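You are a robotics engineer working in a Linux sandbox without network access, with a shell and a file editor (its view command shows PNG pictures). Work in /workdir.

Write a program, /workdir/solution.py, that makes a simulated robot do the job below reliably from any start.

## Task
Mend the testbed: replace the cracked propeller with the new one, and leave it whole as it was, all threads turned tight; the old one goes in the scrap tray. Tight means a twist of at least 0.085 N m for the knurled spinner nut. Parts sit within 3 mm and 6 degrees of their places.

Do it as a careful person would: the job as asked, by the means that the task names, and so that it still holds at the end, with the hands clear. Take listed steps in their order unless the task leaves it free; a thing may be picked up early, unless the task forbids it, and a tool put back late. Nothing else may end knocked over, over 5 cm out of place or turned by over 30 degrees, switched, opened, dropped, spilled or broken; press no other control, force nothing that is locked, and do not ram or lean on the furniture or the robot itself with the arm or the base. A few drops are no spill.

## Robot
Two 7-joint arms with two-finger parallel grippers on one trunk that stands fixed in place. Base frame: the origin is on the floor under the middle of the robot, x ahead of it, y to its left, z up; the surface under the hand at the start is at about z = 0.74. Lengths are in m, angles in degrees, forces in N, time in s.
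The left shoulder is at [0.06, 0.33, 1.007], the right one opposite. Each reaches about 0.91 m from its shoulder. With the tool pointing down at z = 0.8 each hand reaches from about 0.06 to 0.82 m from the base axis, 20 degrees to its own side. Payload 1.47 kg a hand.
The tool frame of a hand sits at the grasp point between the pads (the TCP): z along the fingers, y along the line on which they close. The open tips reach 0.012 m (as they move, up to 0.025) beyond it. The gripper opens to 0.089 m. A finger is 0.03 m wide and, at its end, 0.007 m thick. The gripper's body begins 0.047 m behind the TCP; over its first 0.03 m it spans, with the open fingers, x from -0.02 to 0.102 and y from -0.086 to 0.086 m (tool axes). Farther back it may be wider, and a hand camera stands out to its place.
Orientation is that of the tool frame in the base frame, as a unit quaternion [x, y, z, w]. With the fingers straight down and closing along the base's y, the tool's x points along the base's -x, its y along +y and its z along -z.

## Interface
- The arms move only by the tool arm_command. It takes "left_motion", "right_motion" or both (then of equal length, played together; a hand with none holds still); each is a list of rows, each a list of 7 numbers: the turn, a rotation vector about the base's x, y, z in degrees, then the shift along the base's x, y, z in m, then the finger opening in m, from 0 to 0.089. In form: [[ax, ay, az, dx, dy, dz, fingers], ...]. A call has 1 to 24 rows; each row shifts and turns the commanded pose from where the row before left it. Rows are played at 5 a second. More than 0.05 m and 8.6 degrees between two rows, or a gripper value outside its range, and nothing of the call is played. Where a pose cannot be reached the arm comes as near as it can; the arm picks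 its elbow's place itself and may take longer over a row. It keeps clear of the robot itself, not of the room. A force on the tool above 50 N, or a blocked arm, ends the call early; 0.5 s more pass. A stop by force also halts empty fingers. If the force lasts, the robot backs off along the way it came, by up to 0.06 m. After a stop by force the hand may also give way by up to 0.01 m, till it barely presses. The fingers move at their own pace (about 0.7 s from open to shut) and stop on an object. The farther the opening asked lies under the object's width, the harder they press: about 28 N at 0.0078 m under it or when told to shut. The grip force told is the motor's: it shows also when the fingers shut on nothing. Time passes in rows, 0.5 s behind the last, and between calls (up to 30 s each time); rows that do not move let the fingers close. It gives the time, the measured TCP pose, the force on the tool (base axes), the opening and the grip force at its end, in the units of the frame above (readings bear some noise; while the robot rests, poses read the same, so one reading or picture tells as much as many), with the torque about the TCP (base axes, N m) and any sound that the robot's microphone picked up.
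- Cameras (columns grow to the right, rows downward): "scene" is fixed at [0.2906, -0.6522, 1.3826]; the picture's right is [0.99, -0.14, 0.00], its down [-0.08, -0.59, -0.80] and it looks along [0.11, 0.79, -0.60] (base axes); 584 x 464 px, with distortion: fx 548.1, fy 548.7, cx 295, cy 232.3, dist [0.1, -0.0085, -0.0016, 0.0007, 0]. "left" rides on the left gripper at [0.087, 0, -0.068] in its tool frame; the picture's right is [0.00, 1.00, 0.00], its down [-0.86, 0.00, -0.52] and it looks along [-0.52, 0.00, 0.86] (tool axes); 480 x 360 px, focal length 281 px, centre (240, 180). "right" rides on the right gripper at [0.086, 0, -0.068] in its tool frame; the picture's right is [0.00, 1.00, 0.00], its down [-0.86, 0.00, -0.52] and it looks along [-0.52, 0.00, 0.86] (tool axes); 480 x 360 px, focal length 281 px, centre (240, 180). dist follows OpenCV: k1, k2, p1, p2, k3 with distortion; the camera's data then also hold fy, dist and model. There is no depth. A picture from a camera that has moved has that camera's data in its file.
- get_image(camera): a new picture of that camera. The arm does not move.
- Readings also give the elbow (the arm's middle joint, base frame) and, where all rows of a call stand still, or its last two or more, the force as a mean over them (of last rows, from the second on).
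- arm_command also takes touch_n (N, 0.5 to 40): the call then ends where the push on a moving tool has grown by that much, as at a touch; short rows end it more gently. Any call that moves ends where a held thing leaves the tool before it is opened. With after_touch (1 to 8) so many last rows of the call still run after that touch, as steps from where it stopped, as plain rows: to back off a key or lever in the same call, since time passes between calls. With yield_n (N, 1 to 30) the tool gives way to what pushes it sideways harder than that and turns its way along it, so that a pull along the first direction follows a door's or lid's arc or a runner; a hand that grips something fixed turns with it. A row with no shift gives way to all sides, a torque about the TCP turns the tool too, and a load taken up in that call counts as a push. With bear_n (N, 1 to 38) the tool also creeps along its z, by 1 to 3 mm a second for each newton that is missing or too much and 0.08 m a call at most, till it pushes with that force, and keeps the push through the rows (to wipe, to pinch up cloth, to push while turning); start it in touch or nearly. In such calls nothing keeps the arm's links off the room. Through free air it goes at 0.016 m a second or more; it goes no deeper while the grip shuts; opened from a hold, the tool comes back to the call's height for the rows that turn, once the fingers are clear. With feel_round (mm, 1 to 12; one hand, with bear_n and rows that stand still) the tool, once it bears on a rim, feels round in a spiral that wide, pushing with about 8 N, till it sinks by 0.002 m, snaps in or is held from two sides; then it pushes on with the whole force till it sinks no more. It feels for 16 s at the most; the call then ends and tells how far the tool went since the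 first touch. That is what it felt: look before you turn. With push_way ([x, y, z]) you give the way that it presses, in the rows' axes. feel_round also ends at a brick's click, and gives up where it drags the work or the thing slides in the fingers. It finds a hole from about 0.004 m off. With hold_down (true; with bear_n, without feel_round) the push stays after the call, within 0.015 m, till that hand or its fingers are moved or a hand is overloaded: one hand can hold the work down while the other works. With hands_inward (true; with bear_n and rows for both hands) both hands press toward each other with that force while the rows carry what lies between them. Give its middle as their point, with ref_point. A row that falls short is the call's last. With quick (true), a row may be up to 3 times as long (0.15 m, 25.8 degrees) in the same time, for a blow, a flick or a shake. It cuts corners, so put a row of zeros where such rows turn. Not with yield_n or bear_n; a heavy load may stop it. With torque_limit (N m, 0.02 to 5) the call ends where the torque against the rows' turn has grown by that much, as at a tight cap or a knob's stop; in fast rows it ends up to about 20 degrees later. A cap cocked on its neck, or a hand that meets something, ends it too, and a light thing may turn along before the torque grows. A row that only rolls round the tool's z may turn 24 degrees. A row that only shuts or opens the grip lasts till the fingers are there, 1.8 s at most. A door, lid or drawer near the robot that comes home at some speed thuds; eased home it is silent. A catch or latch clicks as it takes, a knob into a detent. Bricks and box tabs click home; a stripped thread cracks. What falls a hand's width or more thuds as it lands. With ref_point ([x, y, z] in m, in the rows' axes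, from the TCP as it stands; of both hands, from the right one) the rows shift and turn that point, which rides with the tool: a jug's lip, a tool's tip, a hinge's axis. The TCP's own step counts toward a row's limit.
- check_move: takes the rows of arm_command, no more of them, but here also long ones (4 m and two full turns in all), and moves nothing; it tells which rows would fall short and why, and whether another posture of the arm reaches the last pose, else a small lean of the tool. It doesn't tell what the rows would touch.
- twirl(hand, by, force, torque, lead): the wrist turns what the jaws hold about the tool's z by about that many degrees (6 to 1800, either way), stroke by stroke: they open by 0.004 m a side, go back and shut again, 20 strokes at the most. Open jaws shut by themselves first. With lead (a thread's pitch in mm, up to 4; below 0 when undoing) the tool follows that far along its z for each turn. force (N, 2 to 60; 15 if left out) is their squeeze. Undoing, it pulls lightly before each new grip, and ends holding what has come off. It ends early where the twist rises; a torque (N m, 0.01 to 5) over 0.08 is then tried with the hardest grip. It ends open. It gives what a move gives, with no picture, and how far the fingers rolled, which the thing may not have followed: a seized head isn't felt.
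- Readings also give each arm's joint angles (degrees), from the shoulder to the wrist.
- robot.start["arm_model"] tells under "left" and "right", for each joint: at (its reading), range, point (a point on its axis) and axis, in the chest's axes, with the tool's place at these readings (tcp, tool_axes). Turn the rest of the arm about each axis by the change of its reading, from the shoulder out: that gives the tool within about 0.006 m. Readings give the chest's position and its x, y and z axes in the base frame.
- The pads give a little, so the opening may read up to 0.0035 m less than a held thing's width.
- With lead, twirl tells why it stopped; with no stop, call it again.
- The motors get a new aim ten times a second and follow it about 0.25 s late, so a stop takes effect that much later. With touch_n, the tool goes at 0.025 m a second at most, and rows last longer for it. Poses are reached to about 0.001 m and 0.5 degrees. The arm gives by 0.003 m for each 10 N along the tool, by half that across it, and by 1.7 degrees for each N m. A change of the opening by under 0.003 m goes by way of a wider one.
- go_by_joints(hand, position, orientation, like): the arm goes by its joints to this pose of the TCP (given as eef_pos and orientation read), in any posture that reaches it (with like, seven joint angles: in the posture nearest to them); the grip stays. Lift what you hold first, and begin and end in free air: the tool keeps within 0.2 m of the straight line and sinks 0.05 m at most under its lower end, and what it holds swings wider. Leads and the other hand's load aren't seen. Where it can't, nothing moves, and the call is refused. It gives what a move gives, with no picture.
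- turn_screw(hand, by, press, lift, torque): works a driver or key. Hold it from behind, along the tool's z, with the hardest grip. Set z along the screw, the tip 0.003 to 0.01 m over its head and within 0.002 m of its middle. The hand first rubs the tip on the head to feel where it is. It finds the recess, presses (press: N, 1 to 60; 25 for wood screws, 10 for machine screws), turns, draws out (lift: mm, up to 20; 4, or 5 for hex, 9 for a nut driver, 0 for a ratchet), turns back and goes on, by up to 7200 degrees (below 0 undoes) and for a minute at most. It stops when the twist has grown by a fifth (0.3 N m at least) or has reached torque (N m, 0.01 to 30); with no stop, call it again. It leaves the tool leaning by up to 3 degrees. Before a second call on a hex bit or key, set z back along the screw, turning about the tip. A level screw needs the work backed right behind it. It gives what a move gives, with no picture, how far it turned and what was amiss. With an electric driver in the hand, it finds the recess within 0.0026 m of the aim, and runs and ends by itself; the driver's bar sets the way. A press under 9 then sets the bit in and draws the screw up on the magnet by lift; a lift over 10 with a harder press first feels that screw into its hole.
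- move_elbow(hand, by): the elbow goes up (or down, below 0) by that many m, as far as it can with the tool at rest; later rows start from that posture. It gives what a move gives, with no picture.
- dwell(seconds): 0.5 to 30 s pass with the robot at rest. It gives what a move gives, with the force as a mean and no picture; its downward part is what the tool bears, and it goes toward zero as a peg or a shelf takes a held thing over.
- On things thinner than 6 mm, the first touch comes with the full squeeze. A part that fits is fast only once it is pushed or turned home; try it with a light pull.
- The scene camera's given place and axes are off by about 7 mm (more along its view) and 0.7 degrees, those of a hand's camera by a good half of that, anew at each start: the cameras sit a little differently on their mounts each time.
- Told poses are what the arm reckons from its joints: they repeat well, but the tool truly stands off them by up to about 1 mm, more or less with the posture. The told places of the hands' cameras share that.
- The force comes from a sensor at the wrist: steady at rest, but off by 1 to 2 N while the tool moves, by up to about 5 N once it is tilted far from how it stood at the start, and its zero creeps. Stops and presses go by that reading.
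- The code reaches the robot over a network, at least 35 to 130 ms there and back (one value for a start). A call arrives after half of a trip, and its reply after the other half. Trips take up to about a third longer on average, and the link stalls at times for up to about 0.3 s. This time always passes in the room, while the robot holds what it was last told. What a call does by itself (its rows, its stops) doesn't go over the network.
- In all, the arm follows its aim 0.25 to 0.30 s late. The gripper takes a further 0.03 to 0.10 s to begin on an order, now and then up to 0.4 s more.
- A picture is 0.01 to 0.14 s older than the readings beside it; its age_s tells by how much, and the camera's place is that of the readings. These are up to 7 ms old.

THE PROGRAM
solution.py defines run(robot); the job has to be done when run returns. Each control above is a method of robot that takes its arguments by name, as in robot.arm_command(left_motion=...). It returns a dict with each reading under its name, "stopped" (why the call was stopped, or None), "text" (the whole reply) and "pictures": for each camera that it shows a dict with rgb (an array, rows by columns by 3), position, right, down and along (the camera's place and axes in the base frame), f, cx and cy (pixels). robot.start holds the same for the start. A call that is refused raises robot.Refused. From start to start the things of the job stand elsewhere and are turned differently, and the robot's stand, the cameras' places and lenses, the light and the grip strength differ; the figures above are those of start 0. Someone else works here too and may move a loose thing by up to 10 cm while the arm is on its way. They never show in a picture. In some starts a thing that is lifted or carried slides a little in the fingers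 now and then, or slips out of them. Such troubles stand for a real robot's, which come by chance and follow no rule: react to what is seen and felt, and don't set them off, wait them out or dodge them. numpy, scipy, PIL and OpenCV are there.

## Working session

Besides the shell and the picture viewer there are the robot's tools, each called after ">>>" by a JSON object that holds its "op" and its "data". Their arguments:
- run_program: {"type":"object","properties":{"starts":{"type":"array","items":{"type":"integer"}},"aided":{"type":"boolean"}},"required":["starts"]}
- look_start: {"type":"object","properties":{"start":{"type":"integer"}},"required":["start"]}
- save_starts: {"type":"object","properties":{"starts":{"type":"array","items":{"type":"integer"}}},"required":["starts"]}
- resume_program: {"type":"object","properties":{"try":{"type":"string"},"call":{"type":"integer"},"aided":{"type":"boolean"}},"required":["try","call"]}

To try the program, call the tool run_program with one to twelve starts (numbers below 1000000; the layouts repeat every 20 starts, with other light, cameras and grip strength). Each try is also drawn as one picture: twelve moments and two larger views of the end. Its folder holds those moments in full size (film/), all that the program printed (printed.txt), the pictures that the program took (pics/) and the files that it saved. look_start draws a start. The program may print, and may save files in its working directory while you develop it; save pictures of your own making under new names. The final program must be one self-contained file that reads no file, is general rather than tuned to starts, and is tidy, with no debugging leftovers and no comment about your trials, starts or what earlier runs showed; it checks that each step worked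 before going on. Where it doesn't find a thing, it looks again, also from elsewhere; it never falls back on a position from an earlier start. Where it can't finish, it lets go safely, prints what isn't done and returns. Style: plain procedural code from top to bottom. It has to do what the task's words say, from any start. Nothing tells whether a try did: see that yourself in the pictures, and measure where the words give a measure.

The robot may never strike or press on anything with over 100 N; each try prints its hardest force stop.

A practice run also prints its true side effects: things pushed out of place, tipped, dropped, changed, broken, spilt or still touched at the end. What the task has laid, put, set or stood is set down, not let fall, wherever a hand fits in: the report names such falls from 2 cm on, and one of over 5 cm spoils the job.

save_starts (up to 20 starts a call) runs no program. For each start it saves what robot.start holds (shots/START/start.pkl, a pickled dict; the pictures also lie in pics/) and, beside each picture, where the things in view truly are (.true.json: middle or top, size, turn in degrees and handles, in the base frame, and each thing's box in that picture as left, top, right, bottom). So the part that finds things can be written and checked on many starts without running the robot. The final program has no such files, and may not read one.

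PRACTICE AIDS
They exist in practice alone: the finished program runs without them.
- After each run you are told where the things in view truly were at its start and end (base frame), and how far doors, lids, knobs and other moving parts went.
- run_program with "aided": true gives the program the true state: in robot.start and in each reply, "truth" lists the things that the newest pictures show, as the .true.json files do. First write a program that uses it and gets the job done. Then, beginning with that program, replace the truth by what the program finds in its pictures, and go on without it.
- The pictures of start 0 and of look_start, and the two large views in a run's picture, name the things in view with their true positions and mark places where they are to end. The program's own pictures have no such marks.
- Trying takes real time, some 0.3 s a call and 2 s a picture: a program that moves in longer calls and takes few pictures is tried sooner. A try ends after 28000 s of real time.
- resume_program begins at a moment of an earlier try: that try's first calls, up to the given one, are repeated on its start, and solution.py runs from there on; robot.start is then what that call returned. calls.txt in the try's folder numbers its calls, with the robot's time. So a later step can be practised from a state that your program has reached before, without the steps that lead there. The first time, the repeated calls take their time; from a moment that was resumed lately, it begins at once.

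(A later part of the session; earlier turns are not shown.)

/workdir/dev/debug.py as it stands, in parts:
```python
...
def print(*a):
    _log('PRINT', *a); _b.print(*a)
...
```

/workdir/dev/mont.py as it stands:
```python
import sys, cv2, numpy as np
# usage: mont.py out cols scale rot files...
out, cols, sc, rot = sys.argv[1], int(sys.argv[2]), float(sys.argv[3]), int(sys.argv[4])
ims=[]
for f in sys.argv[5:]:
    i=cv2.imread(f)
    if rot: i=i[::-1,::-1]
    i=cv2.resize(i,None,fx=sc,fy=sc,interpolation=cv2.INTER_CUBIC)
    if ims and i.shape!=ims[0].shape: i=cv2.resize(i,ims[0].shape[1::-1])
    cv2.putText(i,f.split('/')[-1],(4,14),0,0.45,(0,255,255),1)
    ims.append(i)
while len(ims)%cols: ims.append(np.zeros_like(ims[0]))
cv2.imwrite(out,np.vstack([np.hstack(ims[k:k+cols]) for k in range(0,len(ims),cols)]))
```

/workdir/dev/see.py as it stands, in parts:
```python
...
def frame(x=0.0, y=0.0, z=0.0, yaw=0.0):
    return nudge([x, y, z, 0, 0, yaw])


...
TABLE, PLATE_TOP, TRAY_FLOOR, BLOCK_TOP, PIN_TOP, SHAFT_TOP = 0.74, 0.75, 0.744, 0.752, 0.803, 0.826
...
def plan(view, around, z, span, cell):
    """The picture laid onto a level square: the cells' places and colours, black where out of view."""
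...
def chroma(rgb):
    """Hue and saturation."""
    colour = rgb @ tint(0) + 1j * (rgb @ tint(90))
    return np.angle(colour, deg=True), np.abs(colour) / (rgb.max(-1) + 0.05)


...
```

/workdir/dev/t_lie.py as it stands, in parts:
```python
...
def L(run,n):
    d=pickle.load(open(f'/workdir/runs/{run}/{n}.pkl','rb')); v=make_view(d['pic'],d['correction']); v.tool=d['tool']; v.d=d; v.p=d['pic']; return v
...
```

>>> {"op": "run_program", "data": {"starts": [0,2,4,17], "aided": true}}

```text
start 0: the program ran to its end; ended at 748 s after 282 calls; force stops 0; side effects: none; picture: runs/021_start0/film.png
truly, at the start (base frame, m): new propeller middle [0.355, -0.116, 0.756], turned -57.0 degrees; thick washer middle [0.463, 0.1, 0.815], turned -90.0 degrees; wire guard middle [0.463, 0.1, 0.833], turned -90.0 degrees; knurled spinner nut middle [0.463, 0.1, 0.83], turned -90.0 degrees; cracked propeller middle [0.463, 0.1, 0.806], turned -90.0 degrees; scrap top [0.498, -0.13, 0.744], turned -90.0 degrees; propeller block middle [0.355, -0.116, 0.748], turned -57.0 degrees; scrap tray middle [0.498, -0.13, 0.751], turned -90.0 degrees; motor carton middle [0.388, -0.34, 0.75], turned -84.0 degrees
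truly, at the end (base frame, m): new propeller middle [0.463, 0.101, 0.806], turned -90.0 degrees; thick washer middle [0.463, 0.1, 0.815], turned -90.0 degrees; wire guard middle [0.463, 0.101, 0.833], turned -90.0 degrees; knurled spinner nut middle [0.463, 0.1, 0.83], turned 112.0 degrees; cracked propeller middle [0.497, -0.129, 0.748], turned -90.0 degrees; scrap top [0.498, -0.13, 0.744], turned -90.0 degrees; teal mailer left front ear middle [0.321, -0.529, 0.741], turned to -0.0 degrees (shut 90.0, open 0.0); teal mailer left wall top middle [0.399, -0.482, 0.741], turned to -0.0 degrees (shut 90.0, open 0.0); teal mailer left inner wall middle [0.399, -0.449, 0.741], turned to -0.0 degrees (shut 90.0, open 0.0); teal mailer left outer wall middle [0.399, -0.516, 0.741], turned to -0.0 degrees (shut 90.0, open 0.0); teal mailer front wall middle [0.32, -0.63, 0.741], turned to 0.0 degrees (shut 90.0, open 0.0); teal mailer middle [0.399, -0.63, 0.741], turned -90.0 degrees; teal mailer left back ear middle [0.477, -0.529, 0.741], turned to 0.0 degrees (shut 90.0, open 0.0); red plug middle [0.47, 0.582, 0.746], turned -180.0 degrees; yellow plug middle [0.525, 0.52, 0.746], turned -180.0 degrees; teal mailer back wall middle [0.478, -0.63, 0.741], turned to -0.0 degrees (shut 90.0, open 0.0)
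truly, parts that move: teal mailer left wall top turns from 90 (shut) to 0 (open) degrees: -0 at the start, -0 to -0 on the way, -0 at the end; teal mailer left inner wall turns from 90 (shut) to 0 (open) degrees: -0 at the start, -0 to -0 on the way, -0 at the end; teal mailer left outer wall turns from 90 (shut) to 0 (open) degrees: -0 at the start, -0 to -0 on the way, -0 at the end; teal mailer left back ear turns from 90 (shut) to 0 (open) degrees: 0 at the start, 0 to 0 on the way, 0 at the end; teal mailer left lid wing turns from 90 (shut) to 0 (open) degrees: 0 at the start, 0 to 0 on the way, 0 at the end; teal mailer left front ear turns from 90 (shut) to 0 (open) degrees: -0 at the start, -0 to -0 on the way, -0 at the end; teal mailer front wall turns from 90 (shut) to 0 (open) degrees: 0 at the start, 0 to 0 on the way, 0 at the end; teal mailer back wall turns from 90 (shut) to 0 (open) degrees: -0 at the start, -0 to -0 on the way, -0 at the end
The testbed is mended.

start 2: the program ran to its end; ended at 738 s after 280 calls; force stops 0; side effects: none; picture: runs/021_start2/film.png
truly, at the start (base frame, m): new propeller middle [0.396, -0.163, 0.756], turned -106.0 degrees; thick washer middle [0.463, 0.05, 0.815], turned -90.0 degrees; wire guard middle [0.463, 0.05, 0.833], turned -90.0 degrees; knurled spinner nut middle [0.463, 0.05, 0.83], turned -90.0 degrees; cracked propeller middle [0.463, 0.05, 0.806], turned -90.0 degrees; scrap top [0.498, -0.18, 0.744], turned -90.0 degrees; propeller block middle [0.396, -0.163, 0.748], turned -106.0 degrees; scrap tray middle [0.498, -0.18, 0.751], turned -90.0 degrees; motor carton middle [0.388, -0.39, 0.75], turned -84.0 degrees
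truly, at the end (base frame, m): new propeller middle [0.463, 0.05, 0.806], turned -90.0 degrees; thick washer middle [0.463, 0.05, 0.815], turned -89.0 degrees; wire guard middle [0.463, 0.05, 0.833], turned -90.0 degrees; knurled spinner nut middle [0.463, 0.05, 0.83], turned 112.0 degrees; cracked propeller middle [0.497, -0.179, 0.748], turned -90.0 degrees; scrap top [0.498, -0.18, 0.744], turned -90.0 degrees; teal mailer left front ear middle [0.321, -0.579, 0.741], turned to -0.0 degrees (shut 90.0, open 0.0); motor carton middle [0.388, -0.39, 0.75], turned -84.0 degrees; teal mailer left inner wall middle [0.399, -0.499, 0.741], turned to -0.0 degrees (shut 90.0, open 0.0); teal mailer left wall top middle [0.399, -0.532, 0.741], turned to -0.0 degrees (shut 90.0, open 0.0); teal mailer left outer wall middle [0.399, -0.566, 0.741], turned to -0.0 degrees (shut 90.0, open 0.0); teal mailer front wall middle [0.319, -0.68, 0.741], turned to 0.0 degrees (shut 90.0, open 0.0); teal mailer left back ear middle [0.476, -0.579, 0.741], turned to 0.0 degrees (shut 90.0, open 0.0); teal mailer middle [0.399, -0.68, 0.741], turned -90.0 degrees; teal mailer back wall middle [0.478, -0.68, 0.741], turned to -0.0 degrees (shut 90.0, open 0.0); teal mailer left lid wing middle [0.556, -0.586, 0.741], turned to 0.0 degrees (shut 90.0, open 0.0)
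truly, parts that move: teal mailer left inner wall turns from 90 (shut) to 0 (open) degrees: -0 at the start, -0 to -0 on the way, -0 at the end; teal mailer left wall top turns from 90 (shut) to 0 (open) degrees: -0 at the start, -0 to -0 on the way, -0 at the end; teal mailer left outer wall turns from 90 (shut) to 0 (open) degrees: -0 at the start, -0 to -0 on the way, -0 at the end; teal mailer left back ear turns from 90 (shut) to 0 (open) degrees: 0 at the start, 0 to 0 on the way, 0 at the end; teal mailer left lid wing turns from 90 (shut) to 0 (open) degrees: 0 at the start, 0 to 0 on the way, 0 at the end; teal mailer left front ear turns from 90 (shut) to 0 (open) degrees: -0 at the start, -0 to -0 on the way, -0 at the end; teal mailer front wall turns from 90 (shut) to 0 (open) degrees: 0 at the start, 0 to 0 on the way, 0 at the end; teal mailer back wall turns from 90 (shut) to 0 (open) degrees: -0 at the start, -0 to -0 on the way, -0 at the end
The testbed is mended.

start 4: the program ran to its end; ended at 730 s after 283 calls; force stops 0; side effects: none; picture: runs/021_start4/film.png
truly, at the start (base frame, m): new propeller middle [0.28, -0.133, 0.756], turned -87.0 degrees; thick washer middle [0.413, 0.05, 0.815], turned -90.0 degrees; wire guard middle [0.413, 0.05, 0.833], turned -90.0 degrees; knurled spinner nut middle [0.413, 0.05, 0.83], turned -90.0 degrees; cracked propeller middle [0.413, 0.05, 0.806], turned -90.0 degrees; scrap top [0.446, -0.097, 0.744], turned 4.0 degrees; propeller block middle [0.28, -0.133, 0.748], turned -87.0 degrees; scrap tray middle [0.446, -0.097, 0.751], turned 4.0 degrees; motor carton middle [0.338, -0.39, 0.75], turned -84.0 degrees
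truly, at the end (base frame, m): new propeller middle [0.413, 0.05, 0.806], turned -90.0 degrees; thick washer middle [0.413, 0.05, 0.815], turned -89.0 degrees; wire guard middle [0.413, 0.05, 0.833], turned -90.0 degrees; knurled spinner nut middle [0.413, 0.05, 0.83], turned 113.0 degrees; teal mailer left inner wall middle [0.349, -0.499, 0.741], turned to -0.0 degrees (shut 90.0, open 0.0); motor carton middle [0.338, -0.39, 0.75], turned -84.0 degrees; teal mailer left wall top middle [0.349, -0.532, 0.741], turned to -0.0 degrees (shut 90.0, open 0.0); teal mailer left front ear middle [0.271, -0.579, 0.741], turned to -0.0 degrees (shut 90.0, open 0.0); teal mailer left outer wall middle [0.349, -0.566, 0.741], turned to -0.0 degrees (shut 90.0, open 0.0); teal mailer left back ear middle [0.426, -0.579, 0.741], turned to 0.0 degrees (shut 90.0, open 0.0); teal mailer front wall middle [0.269, -0.68, 0.741], turned to 0.0 degrees (shut 90.0, open 0.0); teal mailer middle [0.349, -0.68, 0.741], turned -90.0 degrees; teal mailer back wall middle [0.428, -0.68, 0.741], turned to -0.0 degrees (shut 90.0, open 0.0); teal mailer left lid wing middle [0.506, -0.586, 0.741], turned to 0.0 degrees (shut 90.0, open 0.0)
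truly, parts that move: teal mailer left inner wall turns from 90 (shut) to 0 (open) degrees: -0 at the start, -0 to -0 on the way, -0 at the end; teal mailer left wall top turns from 90 (shut) to 0 (open) degrees: -0 at the start, -0 to -0 on the way, -0 at the end; teal mailer left lid wing turns from 90 (shut) to 0 (open) degrees: 0 at the start, 0 to 0 on the way, 0 at the end; teal mailer left front ear turns from 90 (shut) to 0 (open) degrees: -0 at the start, -0 to -0 on the way, -0 at the end; teal mailer left outer wall turns from 90 (shut) to 0 (open) degrees: -0 at the start, -0 to -0 on the way, -0 at the end; teal mailer left back ear turns from 90 (shut) to 0 (open) degrees: 0 at the start, 0 to 0 on the way, 0 at the end; teal mailer front wall turns from 90 (shut) to 0 (open) degrees: 0 at the start, 0 to 0 on the way, 0 at the end; teal mailer back wall turns from 90 (shut) to 0 (open) degrees: -0 at the start, -0 to -0 on the way, -0 at the end
The testbed is mended.

start 17: the program ran to its end; ended at 367 s after 141 calls; force stops 0; side effects: ts washer is still touched; picture: runs/021_start17/film.png
truly, at the start (base frame, m): new propeller middle [0.346, 0.055, 0.756], turned -103.0 degrees; thick washer middle [0.513, 0.15, 0.815], turned -90.0 degrees; wire guard middle [0.513, 0.15, 0.833], turned -90.0 degrees; knurled spinner nut middle [0.513, 0.15, 0.83], turned -90.0 degrees; cracked propeller middle [0.513, 0.15, 0.806], turned -90.0 degrees; scrap top [0.548, -0.08, 0.744], turned -90.0 degrees; propeller block middle [0.346, 0.055, 0.748], turned -103.0 degrees; scrap tray middle [0.548, -0.08, 0.751], turned -90.0 degrees; motor carton middle [0.438, -0.29, 0.75], turned -84.0 degrees
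truly, at the end (base frame, m): new propeller middle [0.346, 0.055, 0.756], turned -103.0 degrees; thick washer middle [0.367, 0.131, 0.901], turned -90.0 degrees; wire guard middle [0.472, 0.356, 0.781], turned -90.0 degrees; knurled spinner nut middle [0.367, 0.199, 0.751], turned 112.0 degrees; cracked propeller middle [0.512, 0.15, 0.806], turned -90.0 degrees; propeller block middle [0.346, 0.055, 0.748], turned -103.0 degrees; scrap tray middle [0.548, -0.08, 0.751], turned -90.0 degrees; teal mailer left front ear middle [0.371, -0.479, 0.741], turned to -0.0 degrees (shut 90.0, open 0.0); teal mailer front wall middle [0.37, -0.58, 0.741], turned to 0.0 degrees (shut 90.0, open 0.0); teal mailer left outer wall middle [0.449, -0.466, 0.741], turned to -0.0 degrees (shut 90.0, open 0.0); teal mailer middle [0.449, -0.58, 0.741], turned -90.0 degrees; teal mailer right front ear middle [0.371, -0.681, 0.741], turned to -0.0 degrees (shut 90.0, open 0.0); teal mailer back wall middle [0.528, -0.58, 0.741], turned to -0.0 degrees (shut 90.0, open 0.0); teal mailer right outer wall middle [0.449, -0.694, 0.741], turned to -0.0 degrees (shut 90.0, open 0.0)
truly, parts that move: teal mailer left front ear turns from 90 (shut) to 0 (open) degrees: -0 at the start, -0 to -0 on the way, -0 at the end; teal mailer left outer wall turns from 90 (shut) to 0 (open) degrees: -0 at the start, -0 to -0 on the way, -0 at the end; teal mailer left wall top turns from 90 (shut) to 0 (open) degrees: -0 at the start, -0 to -0 on the way, -0 at the end; teal mailer left inner wall turns from 90 (shut) to 0 (open) degrees: -0 at the start, -0 to -0 on the way, -0 at the end; teal mailer left back ear turns from 90 (shut) to 0 (open) degrees: 0 at the start, 0 to 0 on the way, 0 at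 the end; teal mailer back wall turns from 90 (shut) to 0 (open) degrees: -0 at the start, -0 to -0 on the way, -0 at the end; teal mailer front wall turns from 90 (shut) to 0 (open) degrees: 0 at the start, 0 to 0 on the way, 0 at the end; teal mailer right front ear turns from 90 (shut) to 0 (open) degrees: -0 at the start, -0 to -0 on the way, -0 at the end
Mishap: there is no free room on the table
Mishap: there is no free room on the table
Mishap: there is no free room on the table
Mishap: there is no free room on the table
Mishap: there is no free room on the table
Mishap: there is no free room on the table
Stopped: a step failed again and again. Not done: take off guard, nut and washer; lay the cracked propeller in the tray; fit the new propeller, the washer and the nut; fit the guard.
The left hand is not clear: there is no free room on the table
```

```bash
cd /workdir; cut -c1-230 runs/021_start0/out.txt
```

```text
   0.0 #0 withdraw right
   4.3 #1 find_testbed left
   6.3    -> (0.4625 0.0966 0.7400 y-0.0 t0.0)
   6.3 #4 calibrate left
  16.4    -> (0.4634 0.1007 0.7400 y-0.1 t0.0) [ 2.8 -2.9  8.7 -0.1 -0.1  0.1]
  16.4 #14 free_spot left  
  20.4    -> (0.4238 0.3058 0.7400 y90.0 t0.0)
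  20.4 #17 grasp left guard
  25.8    axis v021 (0.4635 0.1007 0.7400 y-0.1 t0.0) q 0.51
  25.8    find v021 guard (0.4629 0.1006 0.7923 y89.8 t0.4) err [-0.1  0.6  0.3] y-0.2 q 0.64 2.2s
  33.7    hand v025 guard d [-0.1  0.6  0.3] [-0.1 -0.4  0. ] q 0.48 (0.4627 0.1004 0.7922 y89.9 t0.6) err [-0.3  0.4  0.2] y-0.1
  37.5 #27 set_down left 
  47.9    hand v032 guard d [0.8 0.3 0. ] [0.2 0.4 0.3] q 0.46 (0.4238 0.3052 0.7694 y89.7 t0.3) err [-0.2  0.2  1.4] y-0.3
  53.8    #35 arm_command [0.4237, 0.3064, 0.8293] w 0.024 F [0.3, 0.3, -0.8] ['stopped in row 11 (left hand): touch'] 
  56.9    find v039 guard (0.4238 0.3061 0.7410 y0.4 t0.2) err [-0.2  0.1  1. ] y-0.6 q 0.60 1.7s
  66.4    axis v044 (0.4633 0.1005 0.7400 y-0.1 t0.0) q 0.54
  66.4    find v044 cracked propeller (0.4630 0.1001 0.8026 y89.8 t0.9) err [-0.   0.1  0.6] y-0.2 q 0.65 0.5s
  66.4 #44 grasp left nut
  69.6    axis v047 (0.4634 0.1005 0.7400 y-0.1 t0.0) q 0.55
  69.6    find v047 nut (0.4634 0.1005 0.8190 y89.9 t0.0) err [0.4 0.5 0. ] y-0.1 q 0.60 0.1s
  74.3    hand v051 nut d [ 0.   0.  -0.2] [ 0. -0.  0.] q 0.35 (0.4633 0.1007 0.8188 y89.8 t0.0) err [ 0.3  0.7 -0.2] y-0.2
 149.3    #53 twirl [0.4633, 0.1001, 0.8488] w 0.028 F [0.5, -0.1, -0.1] ['fingers rolled: -1040.0', 'strokes: 7'] [99, 27, -73, 125, 34, 52, 175]
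 221.0    #55 twirl [0.4626, 0.1003, 0.8509] w 0.026 F [0.3, 0.3, 0.0] ['fingers rolled: -890.0', 'strokes: 6'] [47, 9, -18, 128, 4, 44, 174]
 252.1    #57 twirl [0.4629, 0.1005, 0.8559] w 0.0168 F [0.2, 0.3, -0.5] ['fingers rolled: -340.0', 'strokes: 3', 'stopped: it has come off its thread and is still held'] [37, 8, -8, 128, 2, 45, 155]
 253.9 #58 free_spot left  
 262.5    -> (0.3175 0.1498 0.7400 y90.0 t0.0)
 262.5 #63 set_down left 
 272.8    #68 arm_command [0.318, 0.1493, 0.7662] w 0.0168 F [0.2, 0.4, 0.0] ['stopped in row 11 (left hand): touch'] 
 275.9    find v072 nut (0.3180 0.1497 0.7400 y90.0 t0.0) err [0.  0.7 0. ] y0.0 q 0.91 0.1s
 275.9 #72 grasp left washer
 284.0    axis v077 (0.4633 0.1003 0.7400 y-0.1 t0.0) q 0.53
 284.0    find v077 washer (0.4633 0.1003 0.8110 y89.9 t0.0) err [0.3 0.3 0. ] y-0.1 q 0.64 0.1s
 288.7    hand v081 washer d [0.  0.  0.2] [ 0. -0. -0.] q 0.54 (0.4636 0.1002 0.8109 y89.9 t0.2) err [ 0.6  0.2 -0.1] y-0.1
 292.0 #83 free_spot left  
 297.4    -> (0.2875 0.1077 0.7400 y90.0 t0.0)
 297.4 #87 set_down left 
 308.0    #92 arm_command [0.2877, 0.1079, 0.7672] w 0.018 F [0.3, 0.1, 0.0] ['stopped in row 11 (left hand): touch'] 
 311.1    find v096 washer (0.2876 0.1081 0.7400 y90.0 t0.0) err [-0.4  0.1  0. ] y0.0 q 0.98 0.1s
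 311.1 #96 withdraw left
 316.6 #98 calibrate right
 328.8    -> (0.4633 0.1005 0.7400 y-0.0 t0.0) [-0.6  0.2  6.   0.6 -0.1  0.3]
 328.8 #108 search right new propeller
 331.9    find v111 new propeller (0.3552 -0.1157 0.7520 y122.6 t0.3) err [ 0.2  0.3 -0. ] y-0.4 q 0.93 0.9s
 342.4    find v116 new propeller (0.3550 -0.1160 0.7519 y122.8 t0.1) err [-0.   0.  -0.1] y-0.2 q 0.90 0.4s
 342.4 #116 search right scrap tray
 348.1    find v120 scrap tray (0.4980 -0.1303 0.7399 y90.1 t0.2) err [-0.  -0.3 -0.1] y0.1 q 0.90 0.3s
 354.0    find v124 scrap tray (0.4982 -0.1292 0.7400 y90.0 t0.4) err [ 0.2  0.8 -0. ] y-0.0 q 0.98 0.1s
 354.0 #124 grasp right cracked propeller
 361.5    axis v129 (0.4631 0.1005 0.7400 y0.0 t0.0) q 0.50
 361.5    find v129 cracked propeller (0.4636 0.1001 0.8023 y90.0 t0.5) err [-0.4  0.1  0.3] y-0.0 q 0.85 0.4s
 366.6    hand v133 cracked propeller d [-0.3  0.2 -0.8] [-0.3 -0.2 -0. ] q 0.78 (0.4638 0.0999 0.8024 y-90.0 t1.0) err [-0.2 -0.1  0.4] y-0.0
 376.7    find v139 scrap tray (0.4981 -0.1292 0.7399 y90.0 t0.2) err [ 0.1  0.8 -0.1] y0.0 q 0.83 0.2s
 376.7 #139 set_down right 
 384.4    hand v143 cracked propeller d [-0.2  0.1 -0.8] [-0.1 -0.1 -0.1] q 0.66 (0.4983 -0.1298 0.7736 y-90.0 t0.3) err [0.3 0.2 0.6] y-0.0
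 389.9    #146 arm_command [0.4977, -0.1293, 0.77] w 0.0144 F [0.1, 0.3, -0.2] ['stopped in row 10 (right hand): touch'] 
 393.1    find v150 cracked propeller (0.4977 -0.1295 0.7440 y90.0 t0.1) err [ 0.7 -0.5  0. ] y0.0 q 0.84 0.5s
 399.7    find v155 scrap tray (0.4983 -0.1292 0.7400 y90.0 t0.4) err [ 0.3  0.8 -0. ] y-0.0 q 0.84 0.2s
 399.7 #155 insert right new propeller
 399.7 #155 grasp right new propeller
 409.3    find v160 new propeller (0.3552 -0.1162 0.7518 y122.8 t0.3) err [ 0.2 -0.2 -0.2] y-0.2 q 0.90 0.4s
 414.4    hand v164 new propeller d [0.1 0.2 0.3] [-0.3  0.1  0.2] q 0.79 (0.3551 -0.1161 0.7519 y-57.2 t0.4) err [ 0.1 -0.1 -0.1] y-0.2
 426.5    axis v171 (0.4631 0.1003 0.7400 y0.0 t0.0) q 0.55
 426.5    hand v171 new propeller d [ 0.2  0.1 -0.1] [-0.4  0.3 -0.4] q 0.75 (0.4620 0.0993 0.8430 y-89.8 t0.5) err [-0.  -0.7  1. ] y0.2
 430.1    axis v175 (0.4632 0.1004 0.7400 y0.0 t0.0) q 0.50
 430.1    hand v175 new propeller d [ 0.  0. -0.] [-0.2  0.   0. ] q 0.74 (0.4631 0.1004 0.8320 y-90.3 t0.4) err [ 0.1 -0.6  1. ] y-0.3
 437.2    #178 arm_command [0.4632, 0.1001, 0.8286] w 0.0144 F [-0.2, 0.0, 0.4] ['stopped in row 22 (right hand): touch'] 
 440.3    axis v182 (0.4631 0.1001 0.7400 y0.0 t0.0) q 0.51
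 440.3    find v182 new propeller (0.4629 0.1002 0.8022 y89.7 t0.4) err [-0.1 -0.8  0.2] y-0.3 q 0.89 0.4s
 440.3 #182 withdraw right
 446.2 #184 insert left washer
 446.2 #184 grasp left washer
 457.2    find v189 washer (0.2876 0.1083 0.7400 y90.0 t0.0) err [-0.4  0.3  0. ] y0.0 q 0.97 0.1s
 462.0    hand v193 washer d [0.  0.  0.1] [-0.  0.  0.] q 0.91 (0.2876 0.1085 0.7397 y89.8 t0.3) err [-0.4  0.5 -0.3] y-0.2
 471.9    axis v199 (0.4631 0.1005 0.7400 y-0.1 t0.0) q 0.52
 471.9    hand v199 washer d [ 0.   0.  -0.1] [ 0. -0.  0.] q 0.78 (0.4629 0.0995 0.8433 y89.8 t0.2) err [-0.1  0.5  0.3] y-0.2
 475.4    axis v203 (0.4631 0.1006 0.7400 y-0.1 t0.0) q 0.48
 475.4    hand v203 washer d [-0.  0. -0.] [-0.  0. -0.] q 0.81 (0.4631 0.1007 0.8313 y89.8 t0.2) err [ 0.1  0.7 -0.7] y-0.2
 481.2    #206 arm_command [0.4635, 0.1003, 0.8378] w 0.018 F [0.3, -0.2, 0.7] ['stopped in row 16 (left hand): touch'] 
 485.2    axis v210 (0.4632 0.1006 0.7400 y-0.1 t0.0) q 0.53
 485.2    find v210 washer (0.4632 0.1006 0.8110 y89.9 t0.0) err [0.2 0.6 0. ] y-0.1 q 0.60 0.1s
 485.2 #210 screw_on left
 485.2 #210 insert left nut
 485.2 #210 grasp left nut
 495.9    find v215 nut (0.3182 0.1496 0.7400 y90.0 t0.0) err [0.2 0.6 0. ] y0.0 q 0.87 0.1s
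 500.7    hand v219 nut d [-0.   0.   1.1] [0. 0. 0.] q 0.65 (0.3182 0.1497 0.7395 y89.9 t0.2) err [ 0.2  0.7 -0.5] y-0.1
 510.2    axis v225 (0.4633 0.1006 0.7400 y-0.1 t0.0) q 0.53
 510.2    hand v225 nut d [0.  0.  1.2] [-0. -0. -0.] q 0.26 (0.4640 0.1002 0.8421 y89.9 t0.2) err [-0.   1.2 -0.9] y-0.1
 513.7    axis v229 (0.4630 0.1005 0.7400 y-0.1 t0.0) q 0.48
 513.7    hand v229 nut d [0.  0.  0.8] [ 0.  0. -0.] q 0.23 (0.4629 0.1010 0.8310 y90.0 t0.4) err [-0.1  1.  -0. ] y-0.0
 517.7    #232 arm_command [0.463, 0.1005, 0.8521] w 0.0168 F [0.4, -0.3, 0.4] ['stopped in row 6 (left hand): touch'] 
 525.1    #233 arm_command [0.4628, 0.1005, 0.8518] w 0.0168 F [0.6, -0.5, 0.5] ['the left tool went since the first touch: [-0.0002, 0.0, -0.0003]', 'stopped in row 2 (left hand): it sank and bears again, or is held from two side
 551.8    #234 twirl [0.4626, 0.0997, 0.8509] w 0.026 F [0.2, -0.3, 0.3] ['fingers rolled: 360.0', 'strokes: 4'] [18, 8, 12, 129, -2, 43, -59]
 553.9    axis v237 (0.4632 0.1007 0.7400 y-0.1 t0.0) q 0.57
 553.9    find v237 nut (0.4630 0.1006 0.8237 y89.9 t0.0) err [-0.   0.6  0.7] y-0.1 q 0.65 0.0s
 616.8    #240 twirl [0.4631, 0.1, 0.8461] w 0.026 F [0.0, -0.3, 0.5] ['fingers rolled: 1000.0', 'strokes: 7'] [4, 9, 26, 129, -6, 42, -156]
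 689.4    #242 twirl [0.4626, 0.1001, 0.8468] w 0.026 F [0.0, -0.2, 0.2] ['fingers rolled: 811.0', 'strokes: 8', 'stopped: the twist at the wrist rose to the torque asked for'] [14, 8, 16, 129, -3, 42, -13]
 696.2    axis v247 (0.4633 0.1005 0.7400 y-0.1 t0.0) q 0.57
 696.2    find v247 nut (0.4633 0.1005 0.8190 y89.9 t0.0) err [0.3 0.5 0. ] y-0.1 q 0.73 0.0s
 700.1    axis v251 (0.4630 0.1004 0.7400 y-0.1 t0.0) q 0.52
 700.1    find v251 new propeller (0.4626 0.1005 0.8022 y89.4 t0.9) err [-0.4 -0.5  0.2] y-0.6 q 0.72 0.4s
 700.1 #251 insert left guard
 700.1 #251 grasp left guard
 708.1    find v256 guard (0.4240 0.3061 0.7404 y0.3 t0.2) err [-0.   0.1  0.4] y-0.7 q 0.59 1.4s
 714.1    hand v260 guard d [-0.1  0.5 -0.5] [ 0.  -0.  -0.1] q 0.46 (0.4236 0.3059 0.7403 y90.3 t0.3) err [-0.4 -0.1  0.3] y-0.7
 726.1    axis v267 (0.4634 0.1006 0.7400 y-0.1 t0.0) q 0.47
 726.1    hand v267 guard d [-0.3  0.3 -0.5] [-0.2 -0.4 -0.1] q 0.45 (0.4632 0.1015 0.8432 y89.8 t0.2) err [0.2 0.5 1.2] y-0.2
 731.0    axis v271 (0.4633 0.1007 0.7400 y-0.1 t0.0) q 0.43
 731.0    hand v271 guard d [-0.1 -0.  -0.1] [-0.1 -0.1 -0. ] q 0.48 (0.4641 0.1011 0.8083 y89.9 t0.3) err [0.1 0.1 1.3] y-0.1
 736.9    #274 arm_command [0.4633, 0.1003, 0.8809] w 0.024 F [0.2, -0.2, 1.0] ['stopped in row 14 (left hand): touch'] 
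 738.0    axis v276 (0.4632 0.1004 0.7400 y-0.1 t0.0) q 0.40
 738.0    hand v276 guard d [-0.   0.3 -0. ] [-0.2 -0.   0.1] q 0.50 (0.4629 0.1009 0.7923 y89.8 t0.5) err [-0.1 -0.1  0.3] y-0.2
 742.1    axis v280 (0.4634 0.1008 0.7400 y-0.1 t0.0) q 0.51
 742.1    find v280 guard (0.4631 0.1010 0.7922 y89.8 t0.5) err [0.1 0.  0.2] y-0.2 q 0.65 1.6s
 742.1 #280 withdraw left
 747.9 PRINT The testbed is mended.
```

```bash
cd /workdir; cut -c1-200 runs/021_start17/out.txt | head -70; ls runs/021_start17
```

```text
   0.0 #0 withdraw right
   4.2 #1 find_testbed left
   6.2    -> (0.5093 0.1474 0.7400 y0.1 t0.0)
   6.2 #4 calibrate left
  16.1    -> (0.5126 0.1502 0.7400 y0.1 t0.0) [ 1.3  4.1 -0.9 -0.1  0.1 -0. ]
  16.1 #14 free_spot left  
  19.2    -> (0.4722 0.3551 0.7400 y90.0 t0.0)
  19.2 #17 grasp left guard
  23.9    axis v021 (0.5130 0.1500 0.7400 y0.1 t0.0) q 0.49
  23.9    find v021 guard (0.5126 0.1501 0.7923 y90.0 t0.5) err [-0.4  0.1  0.3] y-0.0 q 0.64 1.9s
  30.4    hand v025 guard d [-0.2 -0.1 -0.2] [ 0.2 -0.1 -0.1] q 0.51 (0.5125 0.1500 0.7924 y90.1 t0.4) err [-0.5  0.   0.4] y0.1
  34.1 #27 set_down left 
  44.5    hand v032 guard d [ 0.1 -0.1 -0.4] [ 0.7 -0.1  0. ] q 0.50 (0.4721 0.3561 0.7700 y90.0 t1.0) err [0.1 0.1 2. ] y-0.0
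  50.2    #35 arm_command [0.4722, 0.3555, 0.8286] w 0.024 F [-0.1, 0.0, -0.3] ['stopped in row 10 (left hand): touch'] 
  53.3    find v039 guard (0.4720 0.3556 0.7407 y89.9 t0.3) err [-0.  -0.4  0.7] y-0.1 q 0.60 1.6s
  62.6    axis v044 (0.5127 0.1500 0.7400 y0.1 t0.0) q 0.52
  62.6    find v044 cracked propeller (0.5129 0.1499 0.8024 y-89.9 t0.6) err [-0.1 -0.1  0.4] y0.1 q 0.65 0.5s
  62.6 #44 grasp left nut
  65.2    axis v047 (0.5127 0.1503 0.7400 y0.1 t0.0) q 0.56
  65.2    find v047 nut (0.5127 0.1503 0.8190 y90.1 t0.0) err [-0.3  0.3  0. ] y0.1 q 0.63 0.1s
  69.9    hand v051 nut d [ 0.   0.  -0.4] [ 0. -0. -0.] q 0.33 (0.5124 0.1502 0.8196 y90.4 t0.2) err [-0.6  0.2  0.6] y0.4
 143.4    #53 twirl [0.513, 0.1503, 0.8493] w 0.028 F [-0.4, 0.2, -0.5] ['fingers rolled: -1040.0', 'strokes: 7'] [74, 21, -55, 121, 24, 49, 175]
 213.9    #55 twirl [0.5126, 0.1503, 0.85] w 0.026 F [-0.2, 0.1, -0.1] ['fingers rolled: -900.0', 'strokes: 6'] [74, 21, -55, 121, 23, 49, 176]
 244.7    #57 twirl [0.5132, 0.1504, 0.8571] w 0.0168 F [-0.1, 0.1, -0.4] ['fingers rolled: -360.0', 'strokes: 3', 'stopped: it has come off its thread and is still held'] [75, 20, -56, 121, 23, 50, 1
 246.5 #58 free_spot left  
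 255.7    -> (0.3666 0.1990 0.7400 y90.0 t0.0)
 255.7 #63 set_down left 
 265.9    #68 arm_command [0.3669, 0.1992, 0.7676] w 0.0168 F [-0.2, -0.2, 0.2] ['stopped in row 10 (left hand): touch'] 
 268.9    find v072 nut (0.3673 0.2001 0.7400 y90.0 t0.0) err [0.3 1.1 0. ] y0.0 q 0.85 0.1s
 268.9 #72 grasp left washer
 276.9    axis v077 (0.5127 0.1503 0.7400 y0.1 t0.0) q 0.52
 276.9    find v077 washer (0.5127 0.1503 0.8110 y90.1 t0.0) err [-0.3  0.3  0. ] y0.1 q 0.68 0.1s
 281.6    hand v081 washer d [ 0.   0.  -0.4] [-0. -0.  0.] q 0.72 (0.5130 0.1501 0.8115 y90.2 t0.2) err [-0.   0.1  0.5] y0.2
 284.7 #83 free_spot left  
 293.1 PRINT Mishap: there is no free room on the table
 293.1 #90 recover left
 296.0 #91 free_spot left  
 304.6 PRINT Mishap: there is no free room on the table
 304.6 #98 recover left
 307.4 #99 free_spot left  
 316.1 PRINT Mishap: there is no free room on the table
 316.1 #106 recover left
 318.9 #107 free_spot left  
 327.7 PRINT Mishap: there is no free room on the table
 327.7 #114 recover left
 330.5 #115 free_spot left  
 339.2 PRINT Mishap: there is no free room on the table
 339.2 #122 recover left
 342.0 #123 free_spot left  
 350.6 PRINT Mishap: there is no free room on the table
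 350.6 PRINT Stopped: a step failed again and again. Not done: take off guard, nut and washer; lay the cracked propeller in the tray; fit the new propeller, the washer and the nut; fit the guard.
 350.6 #130 let_go left
 350.6 #130 recover left
 353.4 #131 free_spot left  
 362.0 PRINT The left hand is not clear: there is no free room on the table
 362.0 #138 let_go right
 362.0 #138 recover right
 365.7 #140 withdraw right
calls.txt
film
film.png
out.txt
pics
printed.txt
solution.py
v004.pkl
v004.png
v007.pkl
v007.png
v010.pkl
v010.png
v014.pkl
v014.png
v017.pkl
v017.png
v021.pkl
v021.png
v025.pkl
v025.png
v032.pkl
v032.png
v039.pkl
v039.png
v044.pkl
v044.png
v047.pkl
v047.png
v051.pkl
v051.png
v063.pkl
v063.png
v072.pkl
v072.png
v077.pkl
v077.png
v081.pkl
v081.png
v087.pkl
v087.png
v090.pkl
v090.png
v095.pkl
v095.png
v098.pkl
v098.png
v103.pkl
v103.png
v106.pkl
v106.png
v111.pkl
v111.png
v114.pkl
v114.png
v119.pkl
v119.png
v122.pkl
v122.png
v127.pkl
v127.png
v130.pkl
v130.png
v135.pkl
v135.png
v138.pkl
v138.png
```

```bash
cd /workdir; python3 dev/mont.py m.png 2 1.5 0 runs/021_start17/v063.png runs/021_start17/v087.png runs/021_start17/v090.png runs/021_start0/v087.png; cat dev/t_lie.py | head -30
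```

```text
from tw import *
import act
from act import *
def L(run,n):
    d=pickle.load(open(f'/workdir/runs/{run}/{n}.pkl','rb')); v=make_view(d['pic'],d['correction']); v.tool=d['tool']; v.d=d; v.p=d['pic']; return v
def A(v): return SimpleNamespace(scene=SimpleNamespace(bed=v.d['bed'],blades=-90,places={}),side=1,held=None,tries=0)
if __name__=='__main__':
  for run,n in [('019_start4','v068'),('019_start4','v072'),('019_start4','v077'),('019_start4','v086'),('019_start2','v069'),('019_start2','v216'),('019_start0','v193'),('019_start17','v104')]:
    v=L(run,n); a=A(v); t=time.time(); P=act.find(a,v,NUT,at_height(v.tool@DOWN,TABLE),.3)
    T=v.d['truth']['knurled spinner nut']
    print(n,T['centre'],T['tilt'],'->',(P@frame(z=.011))[:3,3]*1000,P[:3,2],'%.2f'%agreement(v,NUT.shapes,P),'%.1fs'%(time.time()-t), 'approach',heading(approach(a,NUT,P)),approach(a,NUT,P)[:3,3]*1000)
    P2,q=refine_small(a,v,NUT,P); print('     again',(P2@frame(z=.011))[:3,3]*1000,P2[:3,2],q)
```

View /workdir/m.png

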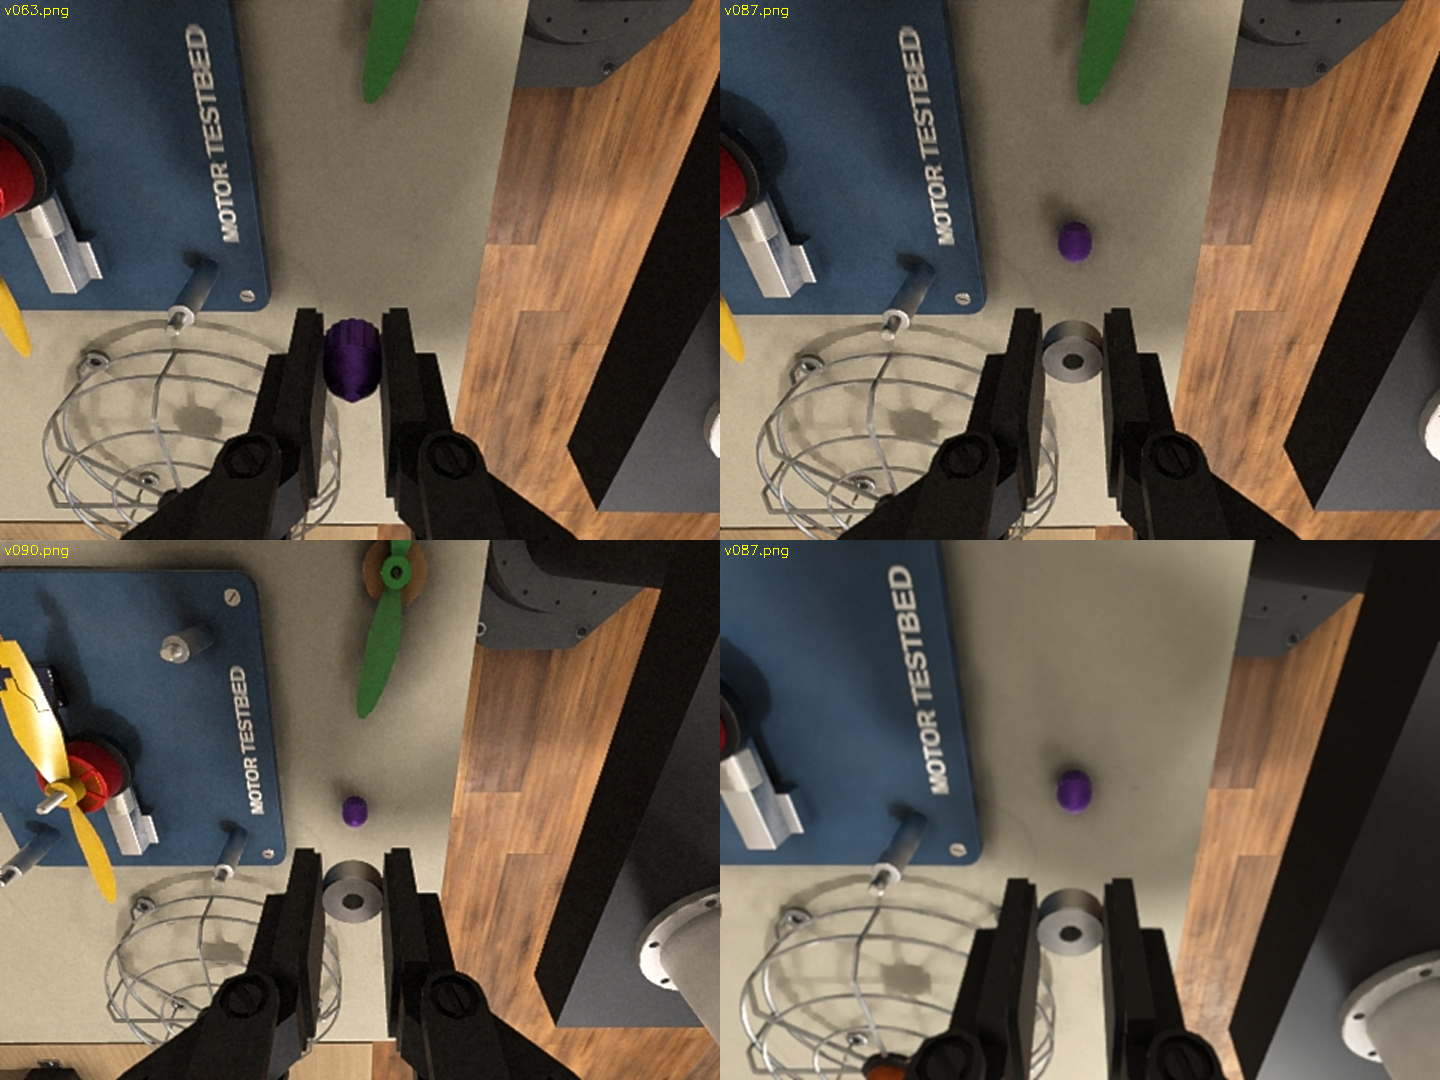

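```bash
cd /workdir/dev; cat > t_free.py <<'E'
from t_lie import *
out=[]
for run,n in [('021_start17','v063'),('021_start17','v087'),('021_start17','v090'),('021_start0','v087')]:
    v=L(run,n); wish=v.d['bed']@frame(-0.145,0.05); radius=.037
    places, rgb = plan(v, wish, TABLE, radius + 0.1, 0.002)
    shade = np.log(cv2.GaussianBlur(rgb.mean(2), (0, 0), 0.8) + 0.02)
    bare = (chroma(cv2.blur(rgb, (3, 3)))[1] < 0.2) & (shade > -1.2) & (norm(np.gradient(shade), axis=0) < 0.07)
    room = cv2.distanceTransform(np.pad(bare, 1).astype(np.uint8), cv2.DIST_L2, 5)[1:-1, 1:-1] * 0.002
    print(room.max())
    im=(rgb.clip(0,1.2)*200).astype(np.uint8); im2=im.copy(); im2[~bare]=(255,0,0); im2[room>=.028]=(0,200,0)
    out.append(np.vstack([im,im2]))
cv2.imwrite('../m.png',cv2.resize(np.hstack(out)[...,::-1],None,fx=2.5,fy=2.5,interpolation=cv2.INTER_NEAREST))
E
python3 t_free.py; grep -h -A1 free_spot ../runs/021_start{2,4}/out.txt; grep -h twirl ../runs/021_start{2,4}/out.txt | cut -c1-220;  grep -h -i "mishap\|search\|None" ../runs/021_start{2,4}/out.txt
```

```text
0.0547876
0.035193797
0.035193797
0.044000003
  15.9 #14 free_spot left  
  19.1    -> (0.4236 0.2543 0.7400 y90.0 t0.0)
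--
 248.3 #58 free_spot left  
 256.6    -> (0.3176 0.0981 0.7400 y90.0 t0.0)
--
 285.5 #83 free_spot left  
 290.8    -> (0.2895 0.0544 0.7400 y90.0 t0.0)
--
  15.6 #14 free_spot left  
  18.8    -> (0.3720 0.2552 0.7400 y90.0 t0.0)
--
 247.2 #58 free_spot left  
 255.3    -> (0.2668 0.0988 0.7400 y90.0 t0.0)
--
 283.1 #83 free_spot left  
 288.3    -> (0.2547 0.0487 0.7400 y90.0 t0.0)
 143.4    #53 twirl [0.4636, 0.0488, 0.8487] w 0.0279 F [-0.1, 0.3, -0.4] ['fingers rolled: -1000.0', 'strokes: 7'] [44, 13, -9, 122, 3, 45, 163]
 215.8    #55 twirl [0.4632, 0.049, 0.8498] w 0.026 F [-0.3, 0.2, 0.2] ['fingers rolled: -890.0', 'strokes: 6'] [37, 12, -2, 123, 1, 44, 154]
 246.4    #57 twirl [0.4634, 0.05, 0.8573] w 0.0167 F [0.3, 0.5, 0.2] ['fingers rolled: -360.0', 'strokes: 3', 'stopped: it has come off its thread and is still held'] [36, 12, -1, 122, 0, 45, 154]
 552.9    #234 twirl [0.4634, 0.0501, 0.8509] w 0.026 F [0.4, 0.3, 0.0] ['fingers rolled: 360.0', 'strokes: 4'] [-2, 15, 37, 122, -11, 45, -49]
 619.6    #240 twirl [0.4635, 0.0494, 0.8469] w 0.026 F [0.0, 0.5, 0.2] ['fingers rolled: 1040.0', 'strokes: 7'] [-22, 25, 60, 121, -29, 50, -176]
 684.1    #242 twirl [0.4633, 0.0494, 0.8467] w 0.026 F [-0.2, 0.9, -0.1] ['fingers rolled: 745.0', 'strokes: 7', 'stopped: the twist at the wrist rose to the torque asked for'] [2, 16, 34, 122, -13, 46, -49]
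 143.8    #53 twirl [0.4127, 0.0502, 0.8489] w 0.0281 F [0.2, 0.0, -0.1] ['fingers rolled: -990.0', 'strokes: 7'] [37, 6, 1, 131, -1, 43, 159]
 215.1    #55 twirl [0.4127, 0.0504, 0.851] w 0.0261 F [0.0, -0.2, -0.2] ['fingers rolled: -890.0', 'strokes: 6'] [30, 6, 8, 130, -2, 44, 150]
 245.4    #57 twirl [0.4132, 0.0504, 0.8568] w 0.0168 F [-0.1, -0.1, -0.1] ['fingers rolled: -360.0', 'strokes: 3', 'stopped: it has come off its thread and is still held'] [30, 6, 9, 130, -1, 45, 150]
 536.4    #235 twirl [0.4128, 0.0508, 0.8503] w 0.0261 F [0.6, -0.2, 0.1] ['fingers rolled: 360.0', 'strokes: 4'] [20, 6, 19, 131, -3, 43, -50]
 601.6    #241 twirl [0.4129, 0.0503, 0.8452] w 0.0261 F [0.7, -0.3, 0.0] ['fingers rolled: 1010.0', 'strokes: 7'] [9, 8, 29, 130, -5, 43, -158]
 674.6    #243 twirl [0.4131, 0.0501, 0.8468] w 0.0261 F [0.7, -0.2, 0.3] ['fingers rolled: 785.0', 'strokes: 8', 'stopped: the twist at the wrist rose to the torque asked for'] [19, 7, 20, 131, -3, 43, -4]
 321.5 #108 search right new propeller
 334.9 #116 search right scrap tray
 318.1 #108 search right new propeller
 330.7 #116 search right scrap tray
```

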